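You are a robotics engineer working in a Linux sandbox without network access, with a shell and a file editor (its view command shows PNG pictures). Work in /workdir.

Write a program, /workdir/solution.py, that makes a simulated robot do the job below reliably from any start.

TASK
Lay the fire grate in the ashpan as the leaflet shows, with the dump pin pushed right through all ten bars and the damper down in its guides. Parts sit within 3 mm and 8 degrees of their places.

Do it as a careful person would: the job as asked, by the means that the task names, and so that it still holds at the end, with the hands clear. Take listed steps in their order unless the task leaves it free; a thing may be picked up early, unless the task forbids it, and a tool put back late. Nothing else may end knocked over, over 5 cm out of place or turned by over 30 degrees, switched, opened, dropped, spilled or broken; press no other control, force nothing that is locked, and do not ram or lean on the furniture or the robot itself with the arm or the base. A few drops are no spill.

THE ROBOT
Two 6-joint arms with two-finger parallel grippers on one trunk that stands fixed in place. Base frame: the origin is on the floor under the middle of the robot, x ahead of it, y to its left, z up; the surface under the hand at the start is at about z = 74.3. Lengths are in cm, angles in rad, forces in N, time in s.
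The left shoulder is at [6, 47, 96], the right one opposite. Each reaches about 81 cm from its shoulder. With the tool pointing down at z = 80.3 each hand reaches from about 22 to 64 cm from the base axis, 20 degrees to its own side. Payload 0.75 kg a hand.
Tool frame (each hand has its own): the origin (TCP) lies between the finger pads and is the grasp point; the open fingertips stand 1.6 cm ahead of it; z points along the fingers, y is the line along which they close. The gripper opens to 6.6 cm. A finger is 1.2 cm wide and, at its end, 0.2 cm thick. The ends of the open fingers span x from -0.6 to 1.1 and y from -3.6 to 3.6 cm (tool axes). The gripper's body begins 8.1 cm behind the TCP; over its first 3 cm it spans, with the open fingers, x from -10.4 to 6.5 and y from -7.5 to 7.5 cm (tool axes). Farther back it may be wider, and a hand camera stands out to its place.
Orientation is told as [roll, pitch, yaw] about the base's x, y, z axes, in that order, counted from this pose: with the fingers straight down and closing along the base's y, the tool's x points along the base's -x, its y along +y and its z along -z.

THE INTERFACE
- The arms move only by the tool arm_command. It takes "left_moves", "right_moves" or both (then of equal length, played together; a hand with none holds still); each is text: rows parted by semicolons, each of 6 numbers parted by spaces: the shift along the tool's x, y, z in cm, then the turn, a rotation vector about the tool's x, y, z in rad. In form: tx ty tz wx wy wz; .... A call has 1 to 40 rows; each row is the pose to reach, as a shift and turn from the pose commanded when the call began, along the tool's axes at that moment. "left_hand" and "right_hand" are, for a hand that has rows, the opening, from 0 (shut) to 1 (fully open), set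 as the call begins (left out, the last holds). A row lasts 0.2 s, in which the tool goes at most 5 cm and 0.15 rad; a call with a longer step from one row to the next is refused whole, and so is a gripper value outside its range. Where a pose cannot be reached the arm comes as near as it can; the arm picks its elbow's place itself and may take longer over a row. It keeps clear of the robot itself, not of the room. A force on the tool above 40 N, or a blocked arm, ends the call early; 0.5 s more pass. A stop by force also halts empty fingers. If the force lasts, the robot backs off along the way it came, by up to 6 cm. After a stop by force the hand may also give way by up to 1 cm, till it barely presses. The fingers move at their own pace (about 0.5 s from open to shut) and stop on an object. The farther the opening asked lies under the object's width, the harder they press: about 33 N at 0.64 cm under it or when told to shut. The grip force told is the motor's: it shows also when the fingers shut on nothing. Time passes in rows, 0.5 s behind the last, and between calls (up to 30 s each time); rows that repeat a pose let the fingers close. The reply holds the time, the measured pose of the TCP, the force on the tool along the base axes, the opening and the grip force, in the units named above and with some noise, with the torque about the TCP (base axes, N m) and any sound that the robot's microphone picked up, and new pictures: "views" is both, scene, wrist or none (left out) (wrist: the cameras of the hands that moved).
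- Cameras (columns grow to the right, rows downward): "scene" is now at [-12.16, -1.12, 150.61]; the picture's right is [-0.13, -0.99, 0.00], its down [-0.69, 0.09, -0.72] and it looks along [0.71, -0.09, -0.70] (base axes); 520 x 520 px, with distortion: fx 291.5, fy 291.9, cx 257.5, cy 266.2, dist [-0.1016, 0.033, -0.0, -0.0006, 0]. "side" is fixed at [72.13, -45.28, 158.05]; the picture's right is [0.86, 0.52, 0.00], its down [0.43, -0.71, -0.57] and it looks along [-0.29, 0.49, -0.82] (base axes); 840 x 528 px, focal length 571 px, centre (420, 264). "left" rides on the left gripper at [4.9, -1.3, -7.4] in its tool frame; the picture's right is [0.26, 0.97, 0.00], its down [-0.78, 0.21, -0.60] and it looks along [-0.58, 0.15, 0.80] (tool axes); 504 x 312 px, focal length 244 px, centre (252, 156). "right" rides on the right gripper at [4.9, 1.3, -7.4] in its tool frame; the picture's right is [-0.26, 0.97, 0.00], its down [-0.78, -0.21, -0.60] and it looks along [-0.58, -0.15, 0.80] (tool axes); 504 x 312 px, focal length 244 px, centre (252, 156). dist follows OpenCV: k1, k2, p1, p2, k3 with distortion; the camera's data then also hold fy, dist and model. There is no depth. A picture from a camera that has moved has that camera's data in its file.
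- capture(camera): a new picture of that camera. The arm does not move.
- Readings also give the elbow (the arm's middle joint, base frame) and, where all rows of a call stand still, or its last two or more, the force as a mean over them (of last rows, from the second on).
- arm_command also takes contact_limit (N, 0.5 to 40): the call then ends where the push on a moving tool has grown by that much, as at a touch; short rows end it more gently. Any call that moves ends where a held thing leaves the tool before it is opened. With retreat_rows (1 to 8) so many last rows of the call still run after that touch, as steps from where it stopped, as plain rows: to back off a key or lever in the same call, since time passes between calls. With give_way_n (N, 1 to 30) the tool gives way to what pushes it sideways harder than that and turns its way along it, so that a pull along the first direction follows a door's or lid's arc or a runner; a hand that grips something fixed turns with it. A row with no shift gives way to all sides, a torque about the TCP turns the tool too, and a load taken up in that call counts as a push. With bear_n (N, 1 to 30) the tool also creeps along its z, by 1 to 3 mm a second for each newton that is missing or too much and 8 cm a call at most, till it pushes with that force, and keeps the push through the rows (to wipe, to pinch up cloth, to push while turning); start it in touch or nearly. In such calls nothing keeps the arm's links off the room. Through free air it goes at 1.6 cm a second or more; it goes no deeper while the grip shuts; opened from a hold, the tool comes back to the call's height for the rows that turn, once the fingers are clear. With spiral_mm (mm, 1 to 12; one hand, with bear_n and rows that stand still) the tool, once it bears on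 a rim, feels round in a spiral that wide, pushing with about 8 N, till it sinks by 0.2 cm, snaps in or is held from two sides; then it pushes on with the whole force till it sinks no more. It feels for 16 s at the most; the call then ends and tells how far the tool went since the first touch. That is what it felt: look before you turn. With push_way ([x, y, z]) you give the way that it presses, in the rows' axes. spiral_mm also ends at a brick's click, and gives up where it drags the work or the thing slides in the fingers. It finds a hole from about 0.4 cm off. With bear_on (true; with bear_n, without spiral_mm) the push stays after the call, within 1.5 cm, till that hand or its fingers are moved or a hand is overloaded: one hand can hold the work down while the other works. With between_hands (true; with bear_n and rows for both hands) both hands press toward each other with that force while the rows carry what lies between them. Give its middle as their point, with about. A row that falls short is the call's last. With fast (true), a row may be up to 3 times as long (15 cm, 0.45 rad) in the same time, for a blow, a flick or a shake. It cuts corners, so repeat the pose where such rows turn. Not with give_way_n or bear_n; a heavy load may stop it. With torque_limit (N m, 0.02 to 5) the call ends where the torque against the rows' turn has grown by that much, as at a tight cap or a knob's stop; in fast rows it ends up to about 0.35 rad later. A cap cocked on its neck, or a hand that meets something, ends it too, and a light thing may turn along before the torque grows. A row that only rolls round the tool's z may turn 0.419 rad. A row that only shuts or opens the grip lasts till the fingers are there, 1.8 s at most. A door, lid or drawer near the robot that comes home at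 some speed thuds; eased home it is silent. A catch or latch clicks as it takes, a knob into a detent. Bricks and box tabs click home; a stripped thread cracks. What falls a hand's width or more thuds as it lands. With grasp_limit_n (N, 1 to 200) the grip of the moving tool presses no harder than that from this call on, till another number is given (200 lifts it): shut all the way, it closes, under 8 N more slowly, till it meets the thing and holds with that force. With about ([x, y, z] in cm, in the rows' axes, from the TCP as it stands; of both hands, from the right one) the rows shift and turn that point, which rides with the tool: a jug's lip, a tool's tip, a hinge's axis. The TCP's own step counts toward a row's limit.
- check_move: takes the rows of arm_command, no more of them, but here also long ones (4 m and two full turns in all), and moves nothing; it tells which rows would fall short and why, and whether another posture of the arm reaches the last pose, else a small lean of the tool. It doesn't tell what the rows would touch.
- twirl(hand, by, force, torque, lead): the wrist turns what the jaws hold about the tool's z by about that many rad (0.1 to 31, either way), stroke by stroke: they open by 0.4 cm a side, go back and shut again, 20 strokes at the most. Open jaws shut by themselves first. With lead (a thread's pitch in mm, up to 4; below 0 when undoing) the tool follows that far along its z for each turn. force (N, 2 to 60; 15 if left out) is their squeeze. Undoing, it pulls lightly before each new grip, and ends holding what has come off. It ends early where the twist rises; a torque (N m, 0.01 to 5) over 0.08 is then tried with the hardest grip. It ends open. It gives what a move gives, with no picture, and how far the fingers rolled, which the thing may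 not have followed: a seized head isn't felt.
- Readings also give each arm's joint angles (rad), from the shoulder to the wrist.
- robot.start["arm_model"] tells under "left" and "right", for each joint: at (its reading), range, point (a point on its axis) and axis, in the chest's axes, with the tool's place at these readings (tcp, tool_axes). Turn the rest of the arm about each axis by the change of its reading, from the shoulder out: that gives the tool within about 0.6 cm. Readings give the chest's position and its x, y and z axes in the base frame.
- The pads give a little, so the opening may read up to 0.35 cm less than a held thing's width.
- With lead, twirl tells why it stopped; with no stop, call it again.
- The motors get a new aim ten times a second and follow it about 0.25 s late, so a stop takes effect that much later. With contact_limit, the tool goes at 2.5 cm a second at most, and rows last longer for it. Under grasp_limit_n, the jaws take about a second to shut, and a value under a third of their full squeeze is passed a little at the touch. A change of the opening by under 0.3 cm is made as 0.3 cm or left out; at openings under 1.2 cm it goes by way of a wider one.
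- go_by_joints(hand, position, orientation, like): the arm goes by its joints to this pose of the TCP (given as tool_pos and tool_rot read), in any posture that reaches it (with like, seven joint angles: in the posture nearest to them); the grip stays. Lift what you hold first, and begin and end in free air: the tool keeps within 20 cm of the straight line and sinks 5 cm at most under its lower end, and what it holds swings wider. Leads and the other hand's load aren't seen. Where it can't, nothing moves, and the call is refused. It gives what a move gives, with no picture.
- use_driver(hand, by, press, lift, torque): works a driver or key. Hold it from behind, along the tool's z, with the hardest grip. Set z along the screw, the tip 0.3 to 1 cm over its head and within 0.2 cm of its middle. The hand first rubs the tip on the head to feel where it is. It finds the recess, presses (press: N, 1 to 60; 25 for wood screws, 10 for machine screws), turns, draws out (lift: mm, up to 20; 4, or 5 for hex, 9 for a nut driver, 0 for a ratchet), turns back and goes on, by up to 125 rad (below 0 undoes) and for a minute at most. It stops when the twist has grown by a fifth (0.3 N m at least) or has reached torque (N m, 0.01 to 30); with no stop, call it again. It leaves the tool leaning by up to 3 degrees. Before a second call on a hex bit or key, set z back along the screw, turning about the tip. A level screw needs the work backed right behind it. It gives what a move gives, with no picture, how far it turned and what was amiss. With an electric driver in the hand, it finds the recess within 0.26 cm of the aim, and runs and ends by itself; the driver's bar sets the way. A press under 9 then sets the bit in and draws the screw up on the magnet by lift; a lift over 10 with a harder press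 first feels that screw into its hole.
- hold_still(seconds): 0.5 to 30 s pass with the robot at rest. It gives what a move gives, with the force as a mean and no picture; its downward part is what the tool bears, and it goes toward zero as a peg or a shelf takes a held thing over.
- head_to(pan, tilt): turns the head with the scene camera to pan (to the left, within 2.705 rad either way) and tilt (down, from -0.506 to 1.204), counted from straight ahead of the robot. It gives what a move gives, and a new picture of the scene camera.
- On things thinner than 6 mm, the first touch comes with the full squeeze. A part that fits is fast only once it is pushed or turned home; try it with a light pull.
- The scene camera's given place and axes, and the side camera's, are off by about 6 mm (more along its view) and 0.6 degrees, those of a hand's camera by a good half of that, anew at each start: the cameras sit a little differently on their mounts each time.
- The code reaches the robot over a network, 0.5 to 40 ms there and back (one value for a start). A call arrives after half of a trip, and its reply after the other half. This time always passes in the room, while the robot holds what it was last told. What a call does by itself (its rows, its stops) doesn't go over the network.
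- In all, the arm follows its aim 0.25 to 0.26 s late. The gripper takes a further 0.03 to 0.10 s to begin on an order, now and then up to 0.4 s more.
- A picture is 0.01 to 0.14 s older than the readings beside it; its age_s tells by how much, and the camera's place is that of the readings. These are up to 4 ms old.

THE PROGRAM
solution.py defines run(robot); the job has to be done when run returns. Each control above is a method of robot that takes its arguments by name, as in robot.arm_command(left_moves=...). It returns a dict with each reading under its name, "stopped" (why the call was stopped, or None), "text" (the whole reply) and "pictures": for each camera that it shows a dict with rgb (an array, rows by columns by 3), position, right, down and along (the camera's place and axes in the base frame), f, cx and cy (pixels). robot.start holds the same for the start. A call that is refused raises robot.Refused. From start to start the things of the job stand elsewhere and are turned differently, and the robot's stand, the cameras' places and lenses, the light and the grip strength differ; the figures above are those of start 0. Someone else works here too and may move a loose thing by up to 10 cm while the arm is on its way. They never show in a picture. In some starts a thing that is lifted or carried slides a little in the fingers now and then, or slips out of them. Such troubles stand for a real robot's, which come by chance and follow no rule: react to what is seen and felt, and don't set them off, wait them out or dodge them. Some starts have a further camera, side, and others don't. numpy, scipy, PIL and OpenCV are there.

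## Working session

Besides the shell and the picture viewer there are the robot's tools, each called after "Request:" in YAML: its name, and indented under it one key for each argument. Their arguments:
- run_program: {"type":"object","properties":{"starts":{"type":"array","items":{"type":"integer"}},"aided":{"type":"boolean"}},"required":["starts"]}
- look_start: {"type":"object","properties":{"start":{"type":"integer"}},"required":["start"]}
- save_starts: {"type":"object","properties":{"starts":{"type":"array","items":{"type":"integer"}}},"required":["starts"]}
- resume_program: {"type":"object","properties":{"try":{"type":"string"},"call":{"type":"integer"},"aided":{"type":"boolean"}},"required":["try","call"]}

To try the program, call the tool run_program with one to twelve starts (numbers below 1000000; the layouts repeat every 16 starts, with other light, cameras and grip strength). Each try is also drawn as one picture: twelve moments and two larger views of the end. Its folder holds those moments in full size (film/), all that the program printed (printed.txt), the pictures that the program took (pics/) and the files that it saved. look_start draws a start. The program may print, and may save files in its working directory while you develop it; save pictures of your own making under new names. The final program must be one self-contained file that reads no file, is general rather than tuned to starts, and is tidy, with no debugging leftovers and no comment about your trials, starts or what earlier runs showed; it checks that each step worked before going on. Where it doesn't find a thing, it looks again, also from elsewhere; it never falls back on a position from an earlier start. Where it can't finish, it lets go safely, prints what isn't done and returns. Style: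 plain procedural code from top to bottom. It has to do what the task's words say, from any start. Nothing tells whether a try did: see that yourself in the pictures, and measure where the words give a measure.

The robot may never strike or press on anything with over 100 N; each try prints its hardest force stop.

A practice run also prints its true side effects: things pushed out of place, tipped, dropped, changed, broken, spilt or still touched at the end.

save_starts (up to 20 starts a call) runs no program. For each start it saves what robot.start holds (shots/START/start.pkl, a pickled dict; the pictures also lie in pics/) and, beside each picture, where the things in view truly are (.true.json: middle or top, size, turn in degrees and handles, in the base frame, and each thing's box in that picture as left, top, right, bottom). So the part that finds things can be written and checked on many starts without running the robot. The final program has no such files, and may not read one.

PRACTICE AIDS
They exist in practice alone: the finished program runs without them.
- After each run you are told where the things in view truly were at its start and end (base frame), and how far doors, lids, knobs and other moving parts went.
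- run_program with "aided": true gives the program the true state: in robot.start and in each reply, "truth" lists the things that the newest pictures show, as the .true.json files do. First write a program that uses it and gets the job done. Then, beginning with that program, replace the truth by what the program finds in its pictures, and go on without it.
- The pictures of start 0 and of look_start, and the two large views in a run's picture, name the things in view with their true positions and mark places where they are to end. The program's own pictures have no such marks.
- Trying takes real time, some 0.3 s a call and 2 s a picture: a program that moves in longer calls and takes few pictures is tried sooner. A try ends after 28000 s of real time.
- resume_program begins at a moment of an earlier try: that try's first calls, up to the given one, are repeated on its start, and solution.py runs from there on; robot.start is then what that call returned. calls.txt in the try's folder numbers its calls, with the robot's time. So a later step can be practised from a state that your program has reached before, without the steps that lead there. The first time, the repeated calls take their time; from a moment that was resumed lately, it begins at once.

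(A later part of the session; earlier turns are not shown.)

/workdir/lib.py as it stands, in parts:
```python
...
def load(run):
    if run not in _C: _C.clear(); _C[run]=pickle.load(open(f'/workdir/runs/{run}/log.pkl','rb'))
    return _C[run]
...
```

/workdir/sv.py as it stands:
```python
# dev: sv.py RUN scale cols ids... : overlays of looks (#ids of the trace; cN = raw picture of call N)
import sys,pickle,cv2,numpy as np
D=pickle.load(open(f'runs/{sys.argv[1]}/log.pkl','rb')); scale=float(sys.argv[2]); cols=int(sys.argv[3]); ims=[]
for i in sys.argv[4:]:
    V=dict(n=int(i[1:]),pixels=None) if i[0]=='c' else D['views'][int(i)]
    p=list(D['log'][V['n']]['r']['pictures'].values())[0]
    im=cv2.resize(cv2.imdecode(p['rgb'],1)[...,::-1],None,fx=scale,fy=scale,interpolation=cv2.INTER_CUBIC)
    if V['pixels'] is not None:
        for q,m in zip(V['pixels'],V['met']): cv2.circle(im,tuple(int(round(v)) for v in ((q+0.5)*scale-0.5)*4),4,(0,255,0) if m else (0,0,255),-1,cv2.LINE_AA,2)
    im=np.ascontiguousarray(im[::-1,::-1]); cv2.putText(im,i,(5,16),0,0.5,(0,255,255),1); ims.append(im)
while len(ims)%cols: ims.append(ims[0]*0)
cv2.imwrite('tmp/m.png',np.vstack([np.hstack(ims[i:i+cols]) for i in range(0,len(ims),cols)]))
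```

Request:
run_program:
  starts: [3,2,4,8,14,9]
  aided: true

```text
start 3: the program ran to its end; ended at 1185 s after 609 calls; force stops 19, the hardest at 48 N; side effects: none; picture: runs/022_start3/film.png
truly, at the start (base frame, cm): notched bearer middle [63.5, 8.5, 77.4], turned -90.0 degrees; notched bearer middle [63.5, -18.5, 77.4], turned -90.0 degrees; fire bar middle [51.0, 7.8, 76.7], turned -90.0 degrees; fire bar middle [51.0, 10.7, 76.7], turned -90.0 degrees; fire bar middle [51.0, 13.6, 76.7], turned -90.0 degrees; fire bar middle [51.0, 16.5, 76.7], turned -90.0 degrees; fire bar middle [48.3, 23.4, 74.6], turned 90.0 degrees; fire bar middle [51.0, -17.8, 76.7], turned -90.0 degrees; fire bar middle [51.0, -20.7, 76.7], turned -90.0 degrees; fire bar middle [51.0, -23.6, 76.7], turned -90.0 degrees; fire bar middle [51.0, -26.5, 76.7], turned -90.0 degrees; fire bar middle [51.0, -29.4, 76.7], turned -90.0 degrees; damper middle [38.0, -15.4, 77.4], turned 59.0 degrees; dump pin middle [38.4, 8.5, 77.2], turned 0.0 degrees; grease cup middle [37.5, 26.5, 75.8], turned -90.0 degrees; safety valve middle [45.5, 26.5, 76.9], turned -90.0 degrees
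truly, at the end (base frame, cm): notched bearer middle [47.0, -5.0, 79.6], turned -90.0 degrees; notched bearer middle [55.0, -5.0, 79.6], turned -90.0 degrees; fire bar middle [51.0, -4.2, 81.3], turned -90.0 degrees; fire bar middle [51.1, -2.5, 81.3], turned -90.0 degrees; fire bar middle [51.0, -0.9, 81.3], turned -89.0 degrees; fire bar middle [50.9, 0.8, 81.3], turned -90.0 degrees; fire bar middle [37.7, 24.8, 74.4], turned -90.0 degrees; fire bar middle [51.1, -5.8, 81.3], turned -90.0 degrees; fire bar middle [51.2, -7.5, 81.3], turned -90.0 degrees; fire bar middle [50.9, -9.2, 81.3], turned -90.0 degrees; fire bar middle [50.9, -10.8, 81.3], turned -90.0 degrees; fire bar middle [50.9, -12.5, 81.3], turned -90.0 degrees; damper middle [38.0, -15.4, 77.4], turned 59.0 degrees; dump pin middle [38.4, 8.5, 77.2], turned 0.0 degrees; engine lamp middle [37.3, 40.0, 77.3], turned -90.0 degrees; grease cup middle [37.5, 33.5, 75.8], turned -90.0 degrees
right 0:0.86/986 1:0.95/303 2:0.80/138 3:0.98/266 4:0.98/267 5:0.92/243 6:0.99/164 7:0.99/128 8:1.00/9 9:0.90/10 10:0.97/36 11:0.98/66 12:0.37/76 13:0.91/80 14:0.10/205
left 0:0.87/899 1:0.82/112 2:0.93/315 3:0.83/18 4:1.00/18 5:0.95/19 6:1.00/31 7:0.59/34 8:0.97/264 9:0.94/300 10:0.97/297 11:0.91/223 12:0.04/139 13:0.91/191 14:0.00/0
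search bar 12 True [-2.68  28.381 -0.761 -1.825  0.003 -0.006] [(65, 347, -0.01), (64, 347, -0.02), (57, 335, -0.08), (44, 332, -0.14)]
search damper 14 True [-13.905  -9.931   2.174   0.285  -0.064   2.586] [(327, 956, -0.07), (325, 956, -0.06), (256, 945, -0.24), (255, 947, -0.24)]
bearer 1 True 2.9 rr [ 0.01 -0.04  0.02]
bearer 2 True 4.4 ll [ 0.03 -0.06  0.03]
bar 3 True 1.5 rr [-0.01 -0.02  0.01]
bar 4 True 2.3 rr [ 0.03 -0.08  0.  ]
bar 5 True 2.3 rr [-0.03 -0.07  0.  ]
bar 6 True 2.0 rr [-0.    0.01  0.  ]
bar 7 True 2.1 rr [-0.01 -0.02  0.02]
bar 8 True 6.6 ll [-0.02 -0.03 -0.01]
bar 9 True 5.1 ll [ 0.01 -0.04 -0.01]
bar 10 True 4.0 ll [-0.   -0.04  0.01]
bar 11 True 3.0 ll [-0.05 -0.05  0.02]
no plan bar
search bar 12 True [-13.292  29.789  -1.117   0.008  -2.229  -2.213] [(58, 239, -0.04), (58, 239, -0.04), (58, 239, -0.04), (58, 239, -0.04)]
bar 12 False 14.3 lr 
bar 12 False 14.6 lr 
bar 12 False 14.7 lr 
bar 12 False 16.7 lr 
bar 12 False 16.8 lr 
bar 12 False 18.8 lr 
bar 12 False 18.9 lr 
bar 12 False 20.9 lr 
bar 12 False 21.0 lr 
bar 12 False 22.9 lr 
bar 12 False 23.0 lr 
bar 12 False 24.9 lr 
bar 12 False 25.1 lr 
bar 12 False 26.9 lr 
bar 12 False 27.1 lr 
bar 12 False 28.9 lr 
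bar 12 False 29.1 lr 
bar 12 False 30.9 lr 
bar 12 False 31.1 lr 
Not done, still to be put in: bar x 1, pin x 1, damper x 1

start 2: the program ran to its end; ended at 846 s after 505 calls; force stops 0; side effects: none; picture: runs/022_start2/film.png
truly, at the start (base frame, cm): notched bearer middle [58.5, 8.5, 77.4], turned -90.0 degrees; notched bearer middle [58.5, -18.5, 77.4], turned -90.0 degrees; fire bar middle [46.0, 7.8, 76.7], turned -90.0 degrees; fire bar middle [46.0, 10.7, 76.7], turned -90.0 degrees; fire bar middle [46.0, 13.6, 76.7], turned -90.0 degrees; fire bar middle [46.0, 16.5, 76.7], turned -90.0 degrees; fire bar middle [46.0, 19.4, 76.7], turned -90.0 degrees; fire bar middle [46.0, -17.8, 76.7], turned -90.0 degrees; fire bar middle [46.0, -20.7, 76.7], turned -90.0 degrees; fire bar middle [46.0, -23.6, 76.7], turned -90.0 degrees; fire bar middle [46.0, -26.5, 76.7], turned -90.0 degrees; fire bar middle [46.0, -29.4, 76.7], turned -90.0 degrees; damper middle [27.9, -19.4, 75.7], turned -40.0 degrees; dump pin middle [33.4, 8.5, 77.2], turned 0.0 degrees; ashpan middle [45.6, -5.0, 79.0], turned -90.0 degrees; grate kit board middle [46.0, -5.0, 75.9], turned -90.0 degrees
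truly, at the end (base frame, cm): notched bearer middle [42.1, -5.0, 79.6], turned -90.0 degrees; notched bearer middle [50.0, -5.0, 79.6], turned -90.0 degrees; fire bar middle [46.0, -4.1, 81.3], turned -90.0 degrees; fire bar middle [46.0, -2.5, 81.3], turned -90.0 degrees; fire bar middle [45.9, -0.8, 81.3], turned -90.0 degrees; fire bar middle [46.0, 0.8, 81.3], turned -90.0 degrees; fire bar middle [46.0, 2.5, 81.3], turned -90.0 degrees; fire bar middle [46.0, -7.5, 81.3], turned -90.0 degrees; fire bar middle [46.0, -5.8, 81.3], turned -90.0 degrees; fire bar middle [46.1, -9.1, 81.3], turned -90.0 degrees; fire bar middle [46.0, -10.8, 81.3], turned -90.0 degrees; fire bar middle [46.1, -12.5, 81.3], turned -90.0 degrees; damper middle [38.1, -5.0, 78.2], turned -90.0 degrees; dump pin middle [46.0, -4.9, 81.2], turned 1.0 degrees; engine lamp middle [32.3, 40.0, 77.3], turned -90.0 degrees; grease cup middle [32.5, 33.5, 75.8], turned -90.0 degrees
right 0:0.89/806 1:0.96/302 2:0.78/120 3:0.99/250 4:0.97/263 5:0.91/224 6:0.94/273 7:0.99/143 8:1.00/20 9:0.94/17 10:0.94/17 11:1.00/31 12:0.65/31 13:0.93/92 14:0.08/206
left 0:0.84/972 1:0.74/121 2:0.88/353 3:1.00/13 4:1.00/11 5:0.96/24 6:1.00/49 7:0.64/55 8:0.98/260 9:0.96/288 10:0.94/274 11:0.91/188 12:0.98/119 13:0.94/202 14:0.00/0
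search damper 14 True [-18.976 -14.436   0.776   0.45   -2.183   1.347] [(295, 650, 0.09), (295, 650, 0.09), (233, 653, 0.42), (233, 653, 0.42)]
bearer 1 True 1.2 rr [-0.01  0.02  0.02]
bearer 2 True 3.1 ll [0.02 0.01 0.01]
bar 3 False 1.4 rr 
search bar 3 True [ -0.185 -12.79    1.177   0.006   0.002  -0.014] [(297, 733, -0.03), (297, 733, -0.04), (296, 732, -0.04), (296, 730, -0.04)]
bar 4 True 0.4 rr [-0.05  0.    0.01]
bar 3 True 2.8 rr [-0.04  0.01 -0.  ]
bar 5 True 1.6 rr [0.03 0.04 0.01]
bar 6 True 1.5 rr [-0.02 -0.   -0.02]
bar 7 True 2.0 rr [-0.03  0.    0.01]
bar 8 True 5.2 ll [-0.01 -0.   -0.03]
bar 9 True 3.5 ll [-0.05  0.01 -0.  ]
bar 10 True 3.3 ll [-0.05 -0.    0.01]
bar 11 True 2.5 ll [-0.01 -0.01 -0.01]
bar 12 True 2.3 ll [-0.01  0.01 -0.01]
pin 13 True 0.5 rr [ 0.01 -0.14  0.01]
damper 14 True 8.4 rl [-0.01  0.    0.04]
The grate is laid, the pin pushed through and the damper down.

start 4: the program ran to its end; ended at 856 s after 516 calls; force stops 4, the hardest at 40 N; side effects: none; picture: runs/022_start4/film.png
truly, at the start (base frame, cm): notched bearer middle [68.5, 18.5, 77.4], turned -90.0 degrees; notched bearer middle [68.5, -8.5, 77.4], turned -90.0 degrees; fire bar middle [56.0, 17.8, 76.7], turned -90.0 degrees; fire bar middle [56.0, 20.7, 76.7], turned -90.0 degrees; fire bar middle [56.0, 23.6, 76.7], turned -90.0 degrees; fire bar middle [56.0, 26.5, 76.7], turned -90.0 degrees; fire bar middle [56.0, 29.4, 76.7], turned -90.0 degrees; fire bar middle [56.0, -7.8, 76.7], turned -90.0 degrees; fire bar middle [56.0, -10.7, 76.7], turned -90.0 degrees; fire bar middle [56.0, -13.6, 76.7], turned -90.0 degrees; fire bar middle [56.0, -16.5, 76.7], turned -90.0 degrees; fire bar middle [56.0, -19.4, 76.7],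 turned -90.0 degrees; damper middle [37.5, -2.6, 75.1], turned -110.0 degrees; dump pin middle [43.4, 18.5, 77.2], turned 0.0 degrees; grease cup middle [42.5, 36.5, 75.8], turned -90.0 degrees; safety valve middle [50.5, 36.5, 76.9], turned -90.0 degrees
truly, at the end (base frame, cm): notched bearer middle [60.1, 5.2, 79.6], turned -89.0 degrees; notched bearer middle [52.1, 5.0, 79.6], turned -89.0 degrees; fire bar middle [56.0, 5.9, 81.3], turned -89.0 degrees; fire bar middle [56.1, 7.6, 81.3], turned -89.0 degrees; fire bar middle [56.0, 9.3, 81.3], turned -89.0 degrees; fire bar middle [55.9, 10.9, 81.3], turned -89.0 degrees; fire bar middle [55.9, 12.5, 81.3], turned -89.0 degrees; fire bar middle [56.2, 4.2, 81.3], turned -89.0 degrees; fire bar middle [56.2, 2.6, 81.3], turned -89.0 degrees; fire bar middle [56.1, 1.0, 81.3], turned -89.0 degrees; fire bar middle [56.2, -0.7, 81.3], turned -89.0 degrees; fire bar middle [56.2, -2.4, 81.3], turned -89.0 degrees; damper middle [48.1, 5.0, 78.2], turned -89.0 degrees; dump pin middle [56.1, 5.2, 81.2], turned 1.0 degrees; grease cup middle [42.5, 43.5, 75.8], turned -90.0 degrees; grease cup middle [42.5, 36.5, 75.8], turned -90.0 degrees
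right 0:0.93/869 1:0.95/454 2:0.64/96 3:0.99/230 4:0.97/253 5:0.92/271 6:0.91/243 7:0.99/165 8:0.90/10 9:1.00/9 10:1.00/16 11:1.00/60 12:0.72/74 13:0.98/55 14:0.07/218
left 0:0.90/998 1:0.85/100 2:0.93/316 3:1.00/7 4:1.00/8 5:0.96/23 6:1.00/51 7:0.75/61 8:0.97/274 9:0.95/283 10:0.98/270 11:0.99/155 12:1.00/115 13:0.89/199 14:0.00/0
search damper 14 True [-18.284  -7.922   0.56   -0.059  -1.28   -0.413] [(396, 823, -0.05), (396, 823, -0.05), (323, 811, -0.4), (323, 811, -0.4)]
bearer 2 True 3.4 ll [-0.    0.03  0.02]
bearer 1 True 7.8 rr [-0.03 -0.06  0.02]
bar 3 True 5.3 rr [ 0.01 -0.02  0.02]
bar 4 True 7.0 rr [ 0.05  0.01 -0.01]
bar 5 True 5.8 rr [-0.02  0.05  0.01]
bar 6 True 4.8 rr [-0.02  0.04 -0.01]
bar 7 True 3.7 rr [-0.02  0.03 -0.  ]
bar 8 True 4.7 ll [-0.05  0.03  0.  ]
bar 9 True 3.3 ll [0.01 0.04 0.01]
bar 10 True 3.7 ll [-0.02  0.02  0.01]
bar 11 True 3.0 ll [-0.01  0.01  0.02]
bar 12 True 2.3 ll [-0.01 -0.02 -0.  ]
pin 13 True 0.5 rr [ 0.02 -0.11  0.02]
damper 14 True 11.1 rl [-0.04  0.   -0.01]
The grate is laid, the pin pushed through and the damper down.

start 8: the program ran to its end; ended at 744 s after 478 calls; force stops 0; side effects: none; picture: runs/022_start8/film.png
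truly, at the start (base frame, cm): notched bearer middle [58.5, 8.5, 77.4], turned -90.0 degrees; notched bearer middle [58.5, -18.5, 77.4], turned -90.0 degrees; fire bar middle [46.0, 7.8, 76.7], turned -90.0 degrees; fire bar middle [46.0, 10.7, 76.7], turned -90.0 degrees; fire bar middle [46.0, 13.6, 76.7], turned -90.0 degrees; fire bar middle [46.0, 16.5, 76.7], turned -90.0 degrees; fire bar middle [46.0, 19.4, 76.7], turned -90.0 degrees; fire bar middle [46.0, -17.8, 76.7], turned -90.0 degrees; fire bar middle [46.0, -20.7, 76.7], turned -90.0 degrees; fire bar middle [46.0, -23.6, 76.7], turned -90.0 degrees; fire bar middle [46.0, -26.5, 76.7], turned -90.0 degrees; fire bar middle [52.8, -31.2, 76.7], turned -82.0 degrees; damper middle [33.4, -20.0, 77.7], turned -90.0 degrees; dump pin middle [33.4, 8.5, 77.2], turned 0.0 degrees; ashpan middle [45.6, -5.0, 79.0], turned -90.0 degrees; grease cup middle [32.5, 26.5, 75.8], turned -90.0 degrees
truly, at the end (base frame, cm): notched bearer middle [42.0, -5.0, 79.6], turned -90.0 degrees; notched bearer middle [50.1, -4.9, 79.6], turned -90.0 degrees; fire bar middle [46.2, -4.1, 81.3], turned -90.0 degrees; fire bar middle [46.2, -2.4, 81.3], turned -90.0 degrees; fire bar middle [46.2, -0.8, 81.3], turned -90.0 degrees; fire bar middle [46.2, 0.9, 81.3], turned -90.0 degrees; fire bar middle [46.2, 2.6, 81.3], turned -90.0 degrees; fire bar middle [46.1, -5.7, 81.3], turned -90.0 degrees; fire bar middle [46.1, -7.4, 81.3], turned -90.0 degrees; fire bar middle [46.1, -9.0, 81.3], turned -90.0 degrees; fire bar middle [46.1, -10.7, 81.3], turned -90.0 degrees; fire bar middle [46.1, -12.4, 81.3], turned -90.0 degrees; damper middle [38.0, -4.9, 78.2], turned -90.0 degrees; dump pin middle [46.2, -4.9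, 81.2], turned -180.0 degrees; engine lamp middle [32.3, 40.0, 77.3], turned -90.0 degrees; grease cup middle [32.5, 33.5, 75.8], turned -90.0 degrees
right 0:0.86/775 1:0.94/249 2:0.76/115 3:0.98/275 4:0.99/265 5:1.00/204 6:0.88/224 7:0.09/128 8:1.00/11 9:0.88/8 10:0.94/31 11:0.91/54 12:0.68/60 13:0.92/85 14:0.85/192
left 0:0.90/980 1:0.88/101 2:0.94/281 3:0.90/10 4:1.00/10 5:0.97/31 6:0.95/59 7:0.00/0 8:0.96/275 9:0.96/280 10:0.94/202 11:0.97/178 12:1.00/109 13:0.98/171 14:0.92/36
search bar 7 True [  6.793 -26.221   1.177  -0.001   0.004   0.147] [(222, 633, -0.04), (222, 633, -0.05), (221, 632, -0.04), (218, 627, -0.04)]
bearer 1 True 1.1 rr [0.03 0.02 0.04]
bearer 2 True 3.1 ll [-0.01 -0.03  0.02]
bar 3 True 1.4 rr [-0.05 -0.   -0.  ]
bar 4 True 1.7 rr [-0.04  0.01  0.01]
bar 5 True 1.6 rr [-0.04  0.04 -0.02]
bar 6 True 1.3 rr [-0.03  0.    0.01]
bar 7 True 2.0 rr [-0.02  0.02  0.  ]
bar 8 True 5.6 ll [-0.    0.   -0.01]
bar 9 True 3.4 ll [ 0.   -0.03  0.  ]
bar 10 True 2.5 ll [ 0.01 -0.02  0.01]
bar 11 True 2.3 ll [-0.   -0.   -0.01]
bar 12 True 2.3 ll [ 0.   -0.02 -0.02]
pin 13 True 0.5 rr [ 0.02 -0.03  0.01]
damper 14 True 0.3 rr [-0.01  0.04 -0.01]
The grate is laid, the pin pushed through and the damper down.

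start 14: the program ran to its end; ended at 857 s after 536 calls; force stops 0; side effects: none; picture: runs/022_start14/film.png
truly, at the start (base frame, cm): notched bearer middle [58.5, 13.5, 77.4], turned -90.0 degrees; notched bearer middle [58.5, -13.5, 77.4], turned -90.0 degrees; fire bar middle [46.0, 12.8, 76.7], turned -90.0 degrees; fire bar middle [46.0, 15.7, 76.7], turned -90.0 degrees; fire bar middle [46.0, 18.6, 76.7], turned -90.0 degrees; fire bar middle [46.0, 21.5, 76.7], turned -90.0 degrees; fire bar middle [46.0, 24.4, 76.7], turned -90.0 degrees; fire bar middle [43.2, -11.2, 76.7], turned 92.0 degrees; fire bar middle [46.0, -15.7, 76.7], turned -90.0 degrees; fire bar middle [46.0, -18.6, 76.7], turned -90.0 degrees; fire bar middle [46.0, -21.5, 76.7], turned -90.0 degrees; fire bar middle [46.0, -24.4, 76.7], turned -90.0 degrees; damper middle [33.4, -15.0, 77.7], turned -90.0 degrees; dump pin middle [33.4, 13.5, 77.2], turned 0.0 degrees; ashpan middle [45.6, 0.0, 79.0], turned -90.0 degrees; grate kit board middle [46.0, 0.0, 75.9], turned -90.0 degrees
truly, at the end (base frame, cm): notched bearer middle [50.1, 0.5, 79.6], turned -90.0 degrees; notched bearer middle [42.1, 0.5, 79.6], turned -90.0 degrees; fire bar middle [46.0, 1.3, 81.3], turned -90.0 degrees; fire bar middle [46.1, 3.0, 81.3], turned -90.0 degrees; fire bar middle [46.1, 4.6, 81.3], turned -90.0 degrees; fire bar middle [46.1, 6.4, 81.3], turned -90.0 degrees; fire bar middle [46.1, 8.0, 81.3], turned -90.0 degrees; fire bar middle [46.2, -0.3, 81.3], turned 90.0 degrees; fire bar middle [46.0, -2.0, 81.3], turned -90.0 degrees; fire bar middle [46.2, -3.6, 81.3], turned -90.0 degrees; fire bar middle [46.2, -5.3, 81.3], turned -90.0 degrees; fire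 bar middle [46.2, -7.0, 81.3], turned -90.0 degrees; damper middle [38.1, 0.4, 78.2], turned -90.0 degrees; dump pin middle [46.1, 0.6, 81.2], turned 0.0 degrees; engine lamp middle [32.3, 45.0, 77.3], turned -90.0 degrees; grease cup middle [32.5, 38.5, 75.8], turned -90.0 degrees
right 0:0.84/916 1:0.94/206 2:0.77/96 3:0.15/316 4:0.98/247 5:0.92/234 6:0.99/154 7:0.99/124 8:0.90/10 9:0.86/7 10:0.94/32 11:1.00/53 12:0.75/60 13:0.92/79 14:0.90/202
left 0:0.85/871 1:0.85/86 2:0.92/315 3:0.00/0 4:1.00/13 5:0.96/27 6:1.00/52 7:0.60/67 8:0.99/283 9:0.99/301 10:0.86/255 11:0.96/184 12:1.00/102 13:0.94/172 14:0.81/52
search bar 3 True [ -2.821 -11.222   1.199  -0.002  -0.015  -3.106] [(328, 844, -0.01), (327, 842, -0.01), (26, 682, -0.58), (7, 597, -0.58)]
bearer 2 True 2.3 ll [-0.04  0.    0.04]
bearer 1 True 2.4 rr [0.03 0.01 0.04]
bar 3 True 3.3 rr [-0.02  0.04  0.03]
bar 4 True 2.0 rr [-0.02  0.   -0.02]
bar 5 True 1.9 rr [ 0.01 -0.   -0.  ]
bar 6 True 1.9 rr [0.02 0.04 0.01]
bar 7 True 2.1 rr [ 0.   -0.01 -0.  ]
bar 8 True 4.5 ll [-0.03  0.07  0.01]
bar 9 True 2.8 ll [-0.02  0.07  0.  ]
bar 10 True 2.2 ll [-0.01  0.03  0.03]
bar 11 True 2.1 ll [-0.02  0.08  0.01]
bar 12 True 2.1 ll [0.03 0.05 0.03]
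pin 13 False 0.4 rr [ 0. -0.  0.]
search pin 13 True [  0.095 -15.394   4.815   0.362   0.02    0.181] [(161, 496, 0.15), (158, 507, 0.16), (154, 503, 0.15), (152, 516, 0.16)]
pin 13 True 1.1 rr [ 0.01 -0.07  0.  ]
damper 14 True 0.3 rr [-0.05 -0.02 -0.04]
The grate is laid, the pin pushed through and the damper down.

start 9: the program ran to its end; ended at 759 s after 467 calls; force stops 0; side effects: none; picture: runs/022_start9/film.png
truly, at the start (base frame, cm): notched bearer middle [58.5, 13.5, 77.4], turned -90.0 degrees; notched bearer middle [58.5, -13.5, 77.4], turned -90.0 degrees; fire bar middle [46.0, 12.8, 76.7], turned -90.0 degrees; fire bar middle [46.0, 15.7, 76.7], turned -90.0 degrees; fire bar middle [46.0, 18.6, 76.7], turned -90.0 degrees; fire bar middle [46.0, 21.5, 76.7], turned -90.0 degrees; fire bar middle [46.0, 24.4, 76.7], turned -90.0 degrees; fire bar middle [46.0, -12.8, 76.7], turned -90.0 degrees; fire bar middle [46.0, -15.7, 76.7], turned -90.0 degrees; fire bar middle [46.0, -18.6, 76.7], turned -90.0 degrees; fire bar middle [46.0, -21.5, 76.7], turned -90.0 degrees; fire bar middle [46.0, -24.4, 76.7], turned -90.0 degrees; damper middle [29.1, -11.4, 75.4], turned -125.0 degrees; dump pin middle [33.4, 13.5, 77.2], turned 0.0 degrees; ashpan middle [45.6, 0.0, 79.0], turned -90.0 degrees; safety valve middle [40.5, 31.5, 76.9], turned -90.0 degrees
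truly, at the end (base frame, cm): notched bearer middle [50.0, 0.1, 79.6], turned -90.0 degrees; notched bearer middle [42.1, 0.0, 79.6], turned -90.0 degrees; fire bar middle [46.1, 0.9, 81.3], turned -90.0 degrees; fire bar middle [46.0, 2.6, 81.3], turned -90.0 degrees; fire bar middle [46.2, 4.2, 81.3], turned -90.0 degrees; fire bar middle [46.2, 5.9, 81.3], turned -90.0 degrees; fire bar middle [46.0, 7.5, 81.3], turned 90.0 degrees; fire bar middle [46.1, -0.8, 81.3], turned -90.0 degrees; fire bar middle [46.1, -2.4, 81.3], turned -90.0 degrees; fire bar middle [46.1, -4.1, 81.3], turned -90.0 degrees; fire bar middle [46.1, -5.8, 81.3], turned -90.0 degrees; fire bar middle [46.1, -7.4, 81.3], turned -90.0 degrees; damper middle [38.1, 0.0, 78.2], turned -90.0 degrees; dump pin middle [46.1, 0.1, 81.2], turned 0.0 degrees; engine lamp middle [32.3, 45.0, 77.3], turned -90.0 degrees; grease cup middle [32.5, 38.5, 75.8], turned -90.0 degrees
right 0:0.84/882 1:0.92/228 2:0.80/104 3:0.95/276 4:0.98/266 5:0.95/258 6:0.91/205 7:0.98/119 8:0.88/8 9:1.00/8 10:0.97/30 11:1.00/47 12:0.71/52 13:0.99/82 14:0.06/220
left 0:0.87/743 1:0.86/122 2:0.92/342 3:0.88/8 4:0.80/5 5:0.96/25 6:1.00/42 7:0.72/46 8:1.00/248 9:0.99/286 10:0.98/262 11:0.96/233 12:0.99/119 13:0.93/196 14:0.00/0
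search damper 14 True [-16.674 -11.623   0.805  -0.369  -1.156  -0.527] [(321, 854, -0.18), (319, 854, -0.18), (276, 856, -0.23), (276, 856, -0.23)]
bearer 2 True 2.1 ll [-0.03 -0.01  0.02]
bearer 1 True 2.3 rr [ 0.03 -0.07  0.03]
bar 3 True 1.8 rr [ 0.01 -0.02  0.02]
bar 4 True 2.3 rr [-0.  0. -0.]
bar 5 True 1.9 rr [-0.01 -0.02  0.  ]
bar 6 True 1.9 rr [ 0.02 -0.02 -0.  ]
bar 7 True 2.1 rr [ 0.02 -0.02 -0.  ]
bar 8 True 3.3 ll [-0.01  0.04 -0.  ]
bar 9 True 2.4 ll [-0.02  0.05 -0.01]
bar 10 True 1.9 ll [0.   0.   0.03]
bar 11 True 1.9 ll [0.02 0.02 0.02]
bar 12 True 2.1 ll [-0.05  0.03  0.05]
pin 13 True 0.4 rr [ 0.01 -0.09  0.01]
damper 14 True 10.5 rl [-0.02 -0.06 -0.02]
The grate is laid, the pin pushed through and the damper down.
```

```bash
cd /workdir; grep -n "push_free" runs/022_start3/trace.txt | cut -c1-210; n=$(grep -n "push_free" runs/022_start3/trace.txt | tail -1 | cut -d: -f1); sed -n "$((n+1)),$((n+50))p" runs/022_start3/trace.txt | cut -c1-220 | grep -v views_round
```

```text
404:368 l push_free/travel/go_to 12 tip [ 3.02 26.87  4.51] miss [ 0.27 -0.    0.1 ] [-3  0 -3 -2 -6  1] o 6.61 t 622.8 
405:369 l assemble/rescue/push_free LOOK 369 #166  [-0.02  0.04 -0.01] 12:100/34
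406:370 l rescue/push_free/glide 6 tip [ 4.14 27.63  1.7 ] miss [-0.09 -0.04  0.1 ] [ 2 -4  4  0  0  4] o 0.0 t 625.1 
407:371 l assemble/rescue/push_free LOOK 371 #167  [0.01 0.03 0.01] 12:75/41
408:372 l rescue/push_free/glide 4 tip [ 4.6  28.05  0.  ] miss [-0.06  0.03 -0.07] [ 0  0  3 -1 -1  8] o 0.0 t 627.0 
409:373 l assemble/rescue/push_free LOOK 373 #168  [-0.02  0.01 -0.03] 12:62/50
410:374 l rescue/push_free/glide 3 tip [ 4.8  28.35 -1.07] miss [-0.01 -0.02  0.07] [-1 -1 -2  6  3 -7] o 0.0 t 628.7 
411:375 l rescue/push_free/glide 13 tip [ 0.22 28.55 -0.63] miss [-0.27 -0.21 -0.37] [ 7 10 -5 -1  7  6] o 0.0 t 632.2 
412:376 l rescue/push_free/glide 13 tip [-4.75 28.01 -0.76] miss [-0.13  0.35 -0.25] [-6  0  9  5 -6 -9] o 0.0 t 635.8 
413:377 l rescue/push_free/glide 13 tip [-9.9  28.5  -1.03] miss [ 0.18 -0.12  0.02] [ 0  3 -7 -3  2  4] o 0.0 t 639.3 
414:378 l rescue/push_free/glide 12 tip [-10.9   26.88   4.52] miss [0.05 0.15 0.08] [-2 -5  6 -4 -4 -2] o 0.0 t 642.7 
378 MARK search bar 12 cpu 173
379 l look_at/travel/go_to 9 tip [-26.09  25.89  15.45] miss [-0.06 -0.12 -0.44] [ 4 20 -7  0  4  1] o 6.61 t 645.5 
381 l look_at/travel/go_to 19 tip [-15.05  38.33  15.07] miss [-0.03 -0.    0.11] [-2 -5  3  4 -2 -4] o 6.61 t 650.5 
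383 l look_at/travel/go_to 8 tip [-24.68  36.18  14.  ] miss [-0.11 -0.12 -0.07] [ 8  7 -5 -1  7 10] o 6.61 t 653.4 
385 l look_at/travel/go_to 20 tip [-14.38  26.14  18.08] miss [0.37 0.14 0.17] [-9 -1 -6  3 -1 -5] o 6.61 t 658.6 
386 MARK stock cpu 185
387 l grasp/travel/go_to 13 tip [-17.88  29.6    1.59] miss [ 0.06  0.22 -0.16] [ -8   2   5   2 -10 -14] o 3.39 t 679.6 
388 l lay/grasp/spot LOOK 388 #173  [-0.02 -0.02 -0.01] 12:100/55
389 l lay/grasp/glide 4 tip [-17.29  29.82   0.11] miss [-0.26 -0.05 -0.27] [ 7  7  1 -6  0 11] o 3.39 t 681.5 
390 l lay/grasp/settle 1 tip [-17.48  29.79  -0.36] miss [-0.06 -0.02  0.19] [ 2 -6  0  3  8 -4] o 3.39 t 682.6 
391 l lay/grasp/spot LOOK 391 #174  [-0.03 -0.01 -0.02] 12:96/64
392 l lay/grasp/glide 3 tip [-17.27  29.47  -1.12] miss [-0.02  0.29 -0.44] [ -4  12   2 -13  -5  19] o 3.28 t 684.3 
393 l lay/grasp/settle 1 tip [-17.25  29.48  -1.11] miss [-0.06  0.29 -0.36] [-6  9  1  2 -2  4] o 3.28 t 685.5 
394 EVENT arm_command stopped in row 3 (left hand): the force on the tool passed its limit at 40 N (the readings are from after the stop); the commanded pose is now the measured one None
394 l lay/grasp/settle 1 tip [-17.29  29.52  -1.09] miss [-0.02  0.24 -0.4 ] [-5 11  0 -2 -3 10] o 3.36 t 686.4 ('STOP', [])
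395 l lay/grasp/fail open 3.4 -> 3.39 force 0.1
395 l grasp/fail/glide 7 tip [-17.29  29.52  -1.08] miss [-0.55  0.02  2.95] [ 11 -96  12  42  82 -37] o 3.39 t 687.7 ('STOP', [])
396 r free_arm/park/go_to 18 tip [-24.5  -35.16  25.28] miss [ 0.14  0.01 -0.32] [-3 22 -5  2  5 -4] o 6.61 t 692.3 
398 l take_stock/free_arm/glide 10 tip [-17.34  29.63   3.71] miss [ 0.08 -0.12  0.22] [ 0 -5 -2  4  1  0] o 3.39 t 696.0 
399 l free_arm/park/go_to 12 tip [-23.97  44.87  25.38] miss [-0.44 -0.11 -0.42] [ 3  1 13  8  3 -9] o 3.39 t 699.3 
400 MARK stock cpu 192
402 l grasp/travel/go_to 23 tip [-19.16  29.86   0.89] miss [-0.01 -0.1   0.11] [  4  -3  -8  33   1 -29] o 3.39 t 712.3 
403 l lay/grasp/spot LOOK 403 #175  [-0.05 -0.01 -0.04] 12:80/46
404 l lay/grasp/glide 4 tip [-18.18  29.79  -0.11] miss [ 0.   -0.03 -0.13] [  0   5   1 -19   1  19] o 3.39 t 714.2 
405 l lay/grasp/spot LOOK 405 #176  [-0.01 -0.    0.  ] 12:82/50
406 EVENT arm_command stopped in row 6 (left hand): the force on the tool passed its limit at 42 N (the readings are from after the stop); the commanded pose is now the measured one None
406 l lay/grasp/glide 4 tip [-17.62  29.76  -0.84] miss [ 0.33  0.01 -0.52] [-10  23 -10 -28   1  11] o 3.33 t 716.0 ('STOP', [])
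406 l lay/grasp/settle 1 tip [-17.62  29.76  -0.84] miss [ 0.06  0.02 -0.21] [ -3   8   0 -21   0   6] o 3.33 t 716.0 ('STOP', [])
407 l lay/grasp/fail open 3.4 -> 3.33 force 0.0
407 l grasp/fail/glide 6 tip [-17.62  29.77  -0.84] miss [-1.87 -0.01  2.35] [  62 -106   45  156   11 -116] o 3.33 t 717.3 ('STOP', [])
409 l take_stock/free_arm/glide 10 tip [-17.63  29.8    3.88] miss [ 0.   -0.03  0.29] [  3  -8  -3  23   7 -17] o 3.39 t 721.0 
411 l free_arm/park/go_to 21 tip [-24.57  44.74  24.92] miss [0.14 0.01 0.03] [-1  1 -2 -1 -3  1] o 3.39 t 727.2 
412 MARK stock cpu 198
413 l grasp/travel/go_to 18 tip [-18.46  29.52   1.26] miss [-0.09  0.25  0.11] [ -2  -7   2  24   7 -19] o 3.39 t 738.9 
414 l lay/grasp/spot LOOK 414 #177  [-0.03 -0.   -0.01] 12:94/51
415 l lay/grasp/glide 3 tip [-17.85  29.91  -0.1 ] miss [-0.02 -0.15  0.01] [  6   1  -1 -12   2  13] o 3.39 t 740.5 
416 l lay/grasp/settle 1 tip [-17.78  29.77  -0.03] miss [-0.09 -0.   -0.07] [  0   0   4 -11  -5   2] o 3.39 t 741.7 
417 l lay/grasp/spot LOOK 417 #178  [ 0.   -0.02  0.01] 12:92/56
418 l lay/grasp/glide 3 tip [-17.36  29.51  -0.9 ] miss [ 0.06  0.26 -0.46] [ -7  15  -2 -15  -4  22] o 3.28 t 743.4 
419 l lay/grasp/settle 1 tip [-17.34  29.49  -0.92] miss [-0.04  0.29 -0.28] [-5  7  0  7 -1 -4] o 3.25 t 744.5 
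420 EVENT arm_command stopped in row 3 (left hand): the force on the tool passed its limit at 42 N (the readings are from after the stop); the commanded pose is now the measured one None
420 l lay/grasp/settle 1 tip [-17.34  29.51  -0.91] miss [-0.02  0.26 -0.33] [ -4  10   2 -19  -1  23] o 3.33 t 745.5 ('STOP', [])
421 l lay/grasp/fail open 3.4 -> 3.33 force 0.1
421 l grasp/fail/glide 6 tip [-17.35  29.53  -0.9 ] miss [-1.25 -0.    2.73] [  33 -108   31  183   50 -165] o 3.33 t 746.9 ('STOP', [])
423 l take_stock/free_arm/glide 10 tip [-17.39  29.57   3.81] miss [ 0.04 -0.04  0.29] [  1  -8  -2  10   6 -11] o 3.39 t 750.5 
424 l free_arm/park/go_to 16 tip [-24.65  44.99  25.07] miss [ 0.21 -0.24 -0.12] [  7  19 -10   1   2   4] o 3.39 t 755.2 
```

View /workdir/runs/022_start3/film.png

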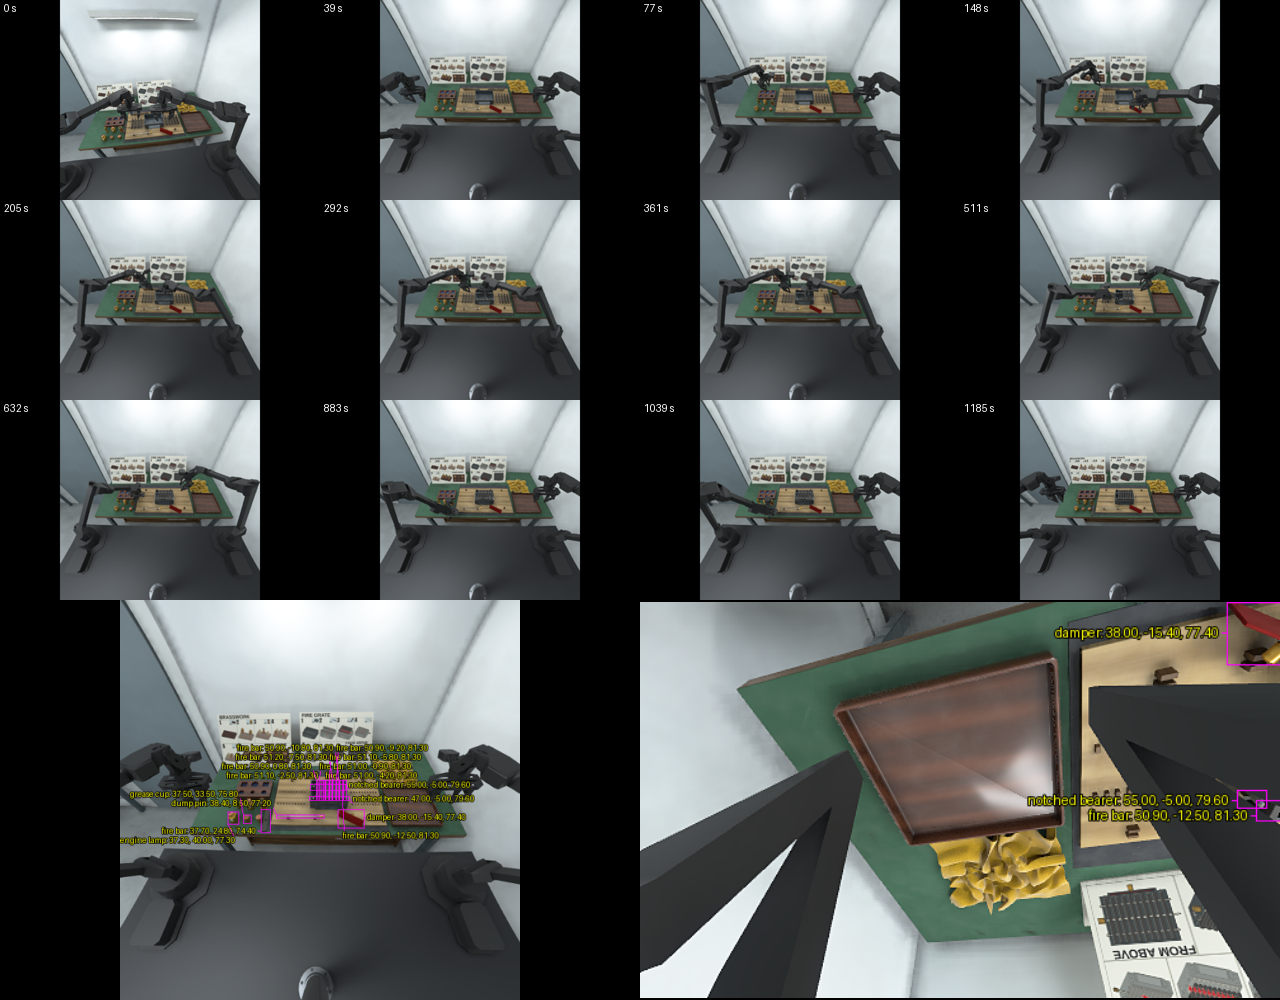

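```bash
cd /workdir; python sv.py 022_start3 1.0 3 166 167 168 169 170 171 172 174 176; python - <<'EOF'
import pickle,numpy as np
D=pickle.load(open('/workdir/runs/022_start3/log.pkl','rb'))
for n in list(range(374,379))+list(range(389,396))+[404,406,407]:
    r=D['log'][n]['r']; print(n,r['left_wrist_force'],r['left_ft_torque'],r['left_tool_pos'])
for n in (369,380,382,384,386):
    print(n,[(x['name'][:6],x['centre'],x['yaw'],x['tilt']) for x in D['log'][n]['r'].get('truth',[]) if x['centre'][1]>20])
EOF
```

```text
374 [-14.5, 8.9, 6.3] [0.22, 0.34, 0.21] [55.88, 23.03, 76.01]
375 [17.6, -11.6, -6.9] [0.35, 0.24, 0.11] [51.32, 23.26, 76.45]
376 [13.7, -10.8, -5.5] [0.37, 0.18, 0.08] [46.37, 22.73, 76.32]
377 [11.5, -10.1, -8.1] [0.33, 0.21, 0.2] [41.27, 23.23, 76.05]
378 [0.3, 2.4, -8.7] [-0.32, -0.22, -0.2] [40.27, 21.62, 81.61]
389 [1.4, -3.5, 6.6] [0.33, 0.31, 0.09] [33.89, 25.0, 77.15]
390 [1.1, -1.4, 6.2] [0.37, 0.27, 0.11] [33.71, 24.96, 76.68]Traceback (most recent call last):
  File "<stdin>", line 4, in <module>
KeyError: 'left_wrist_force'
```

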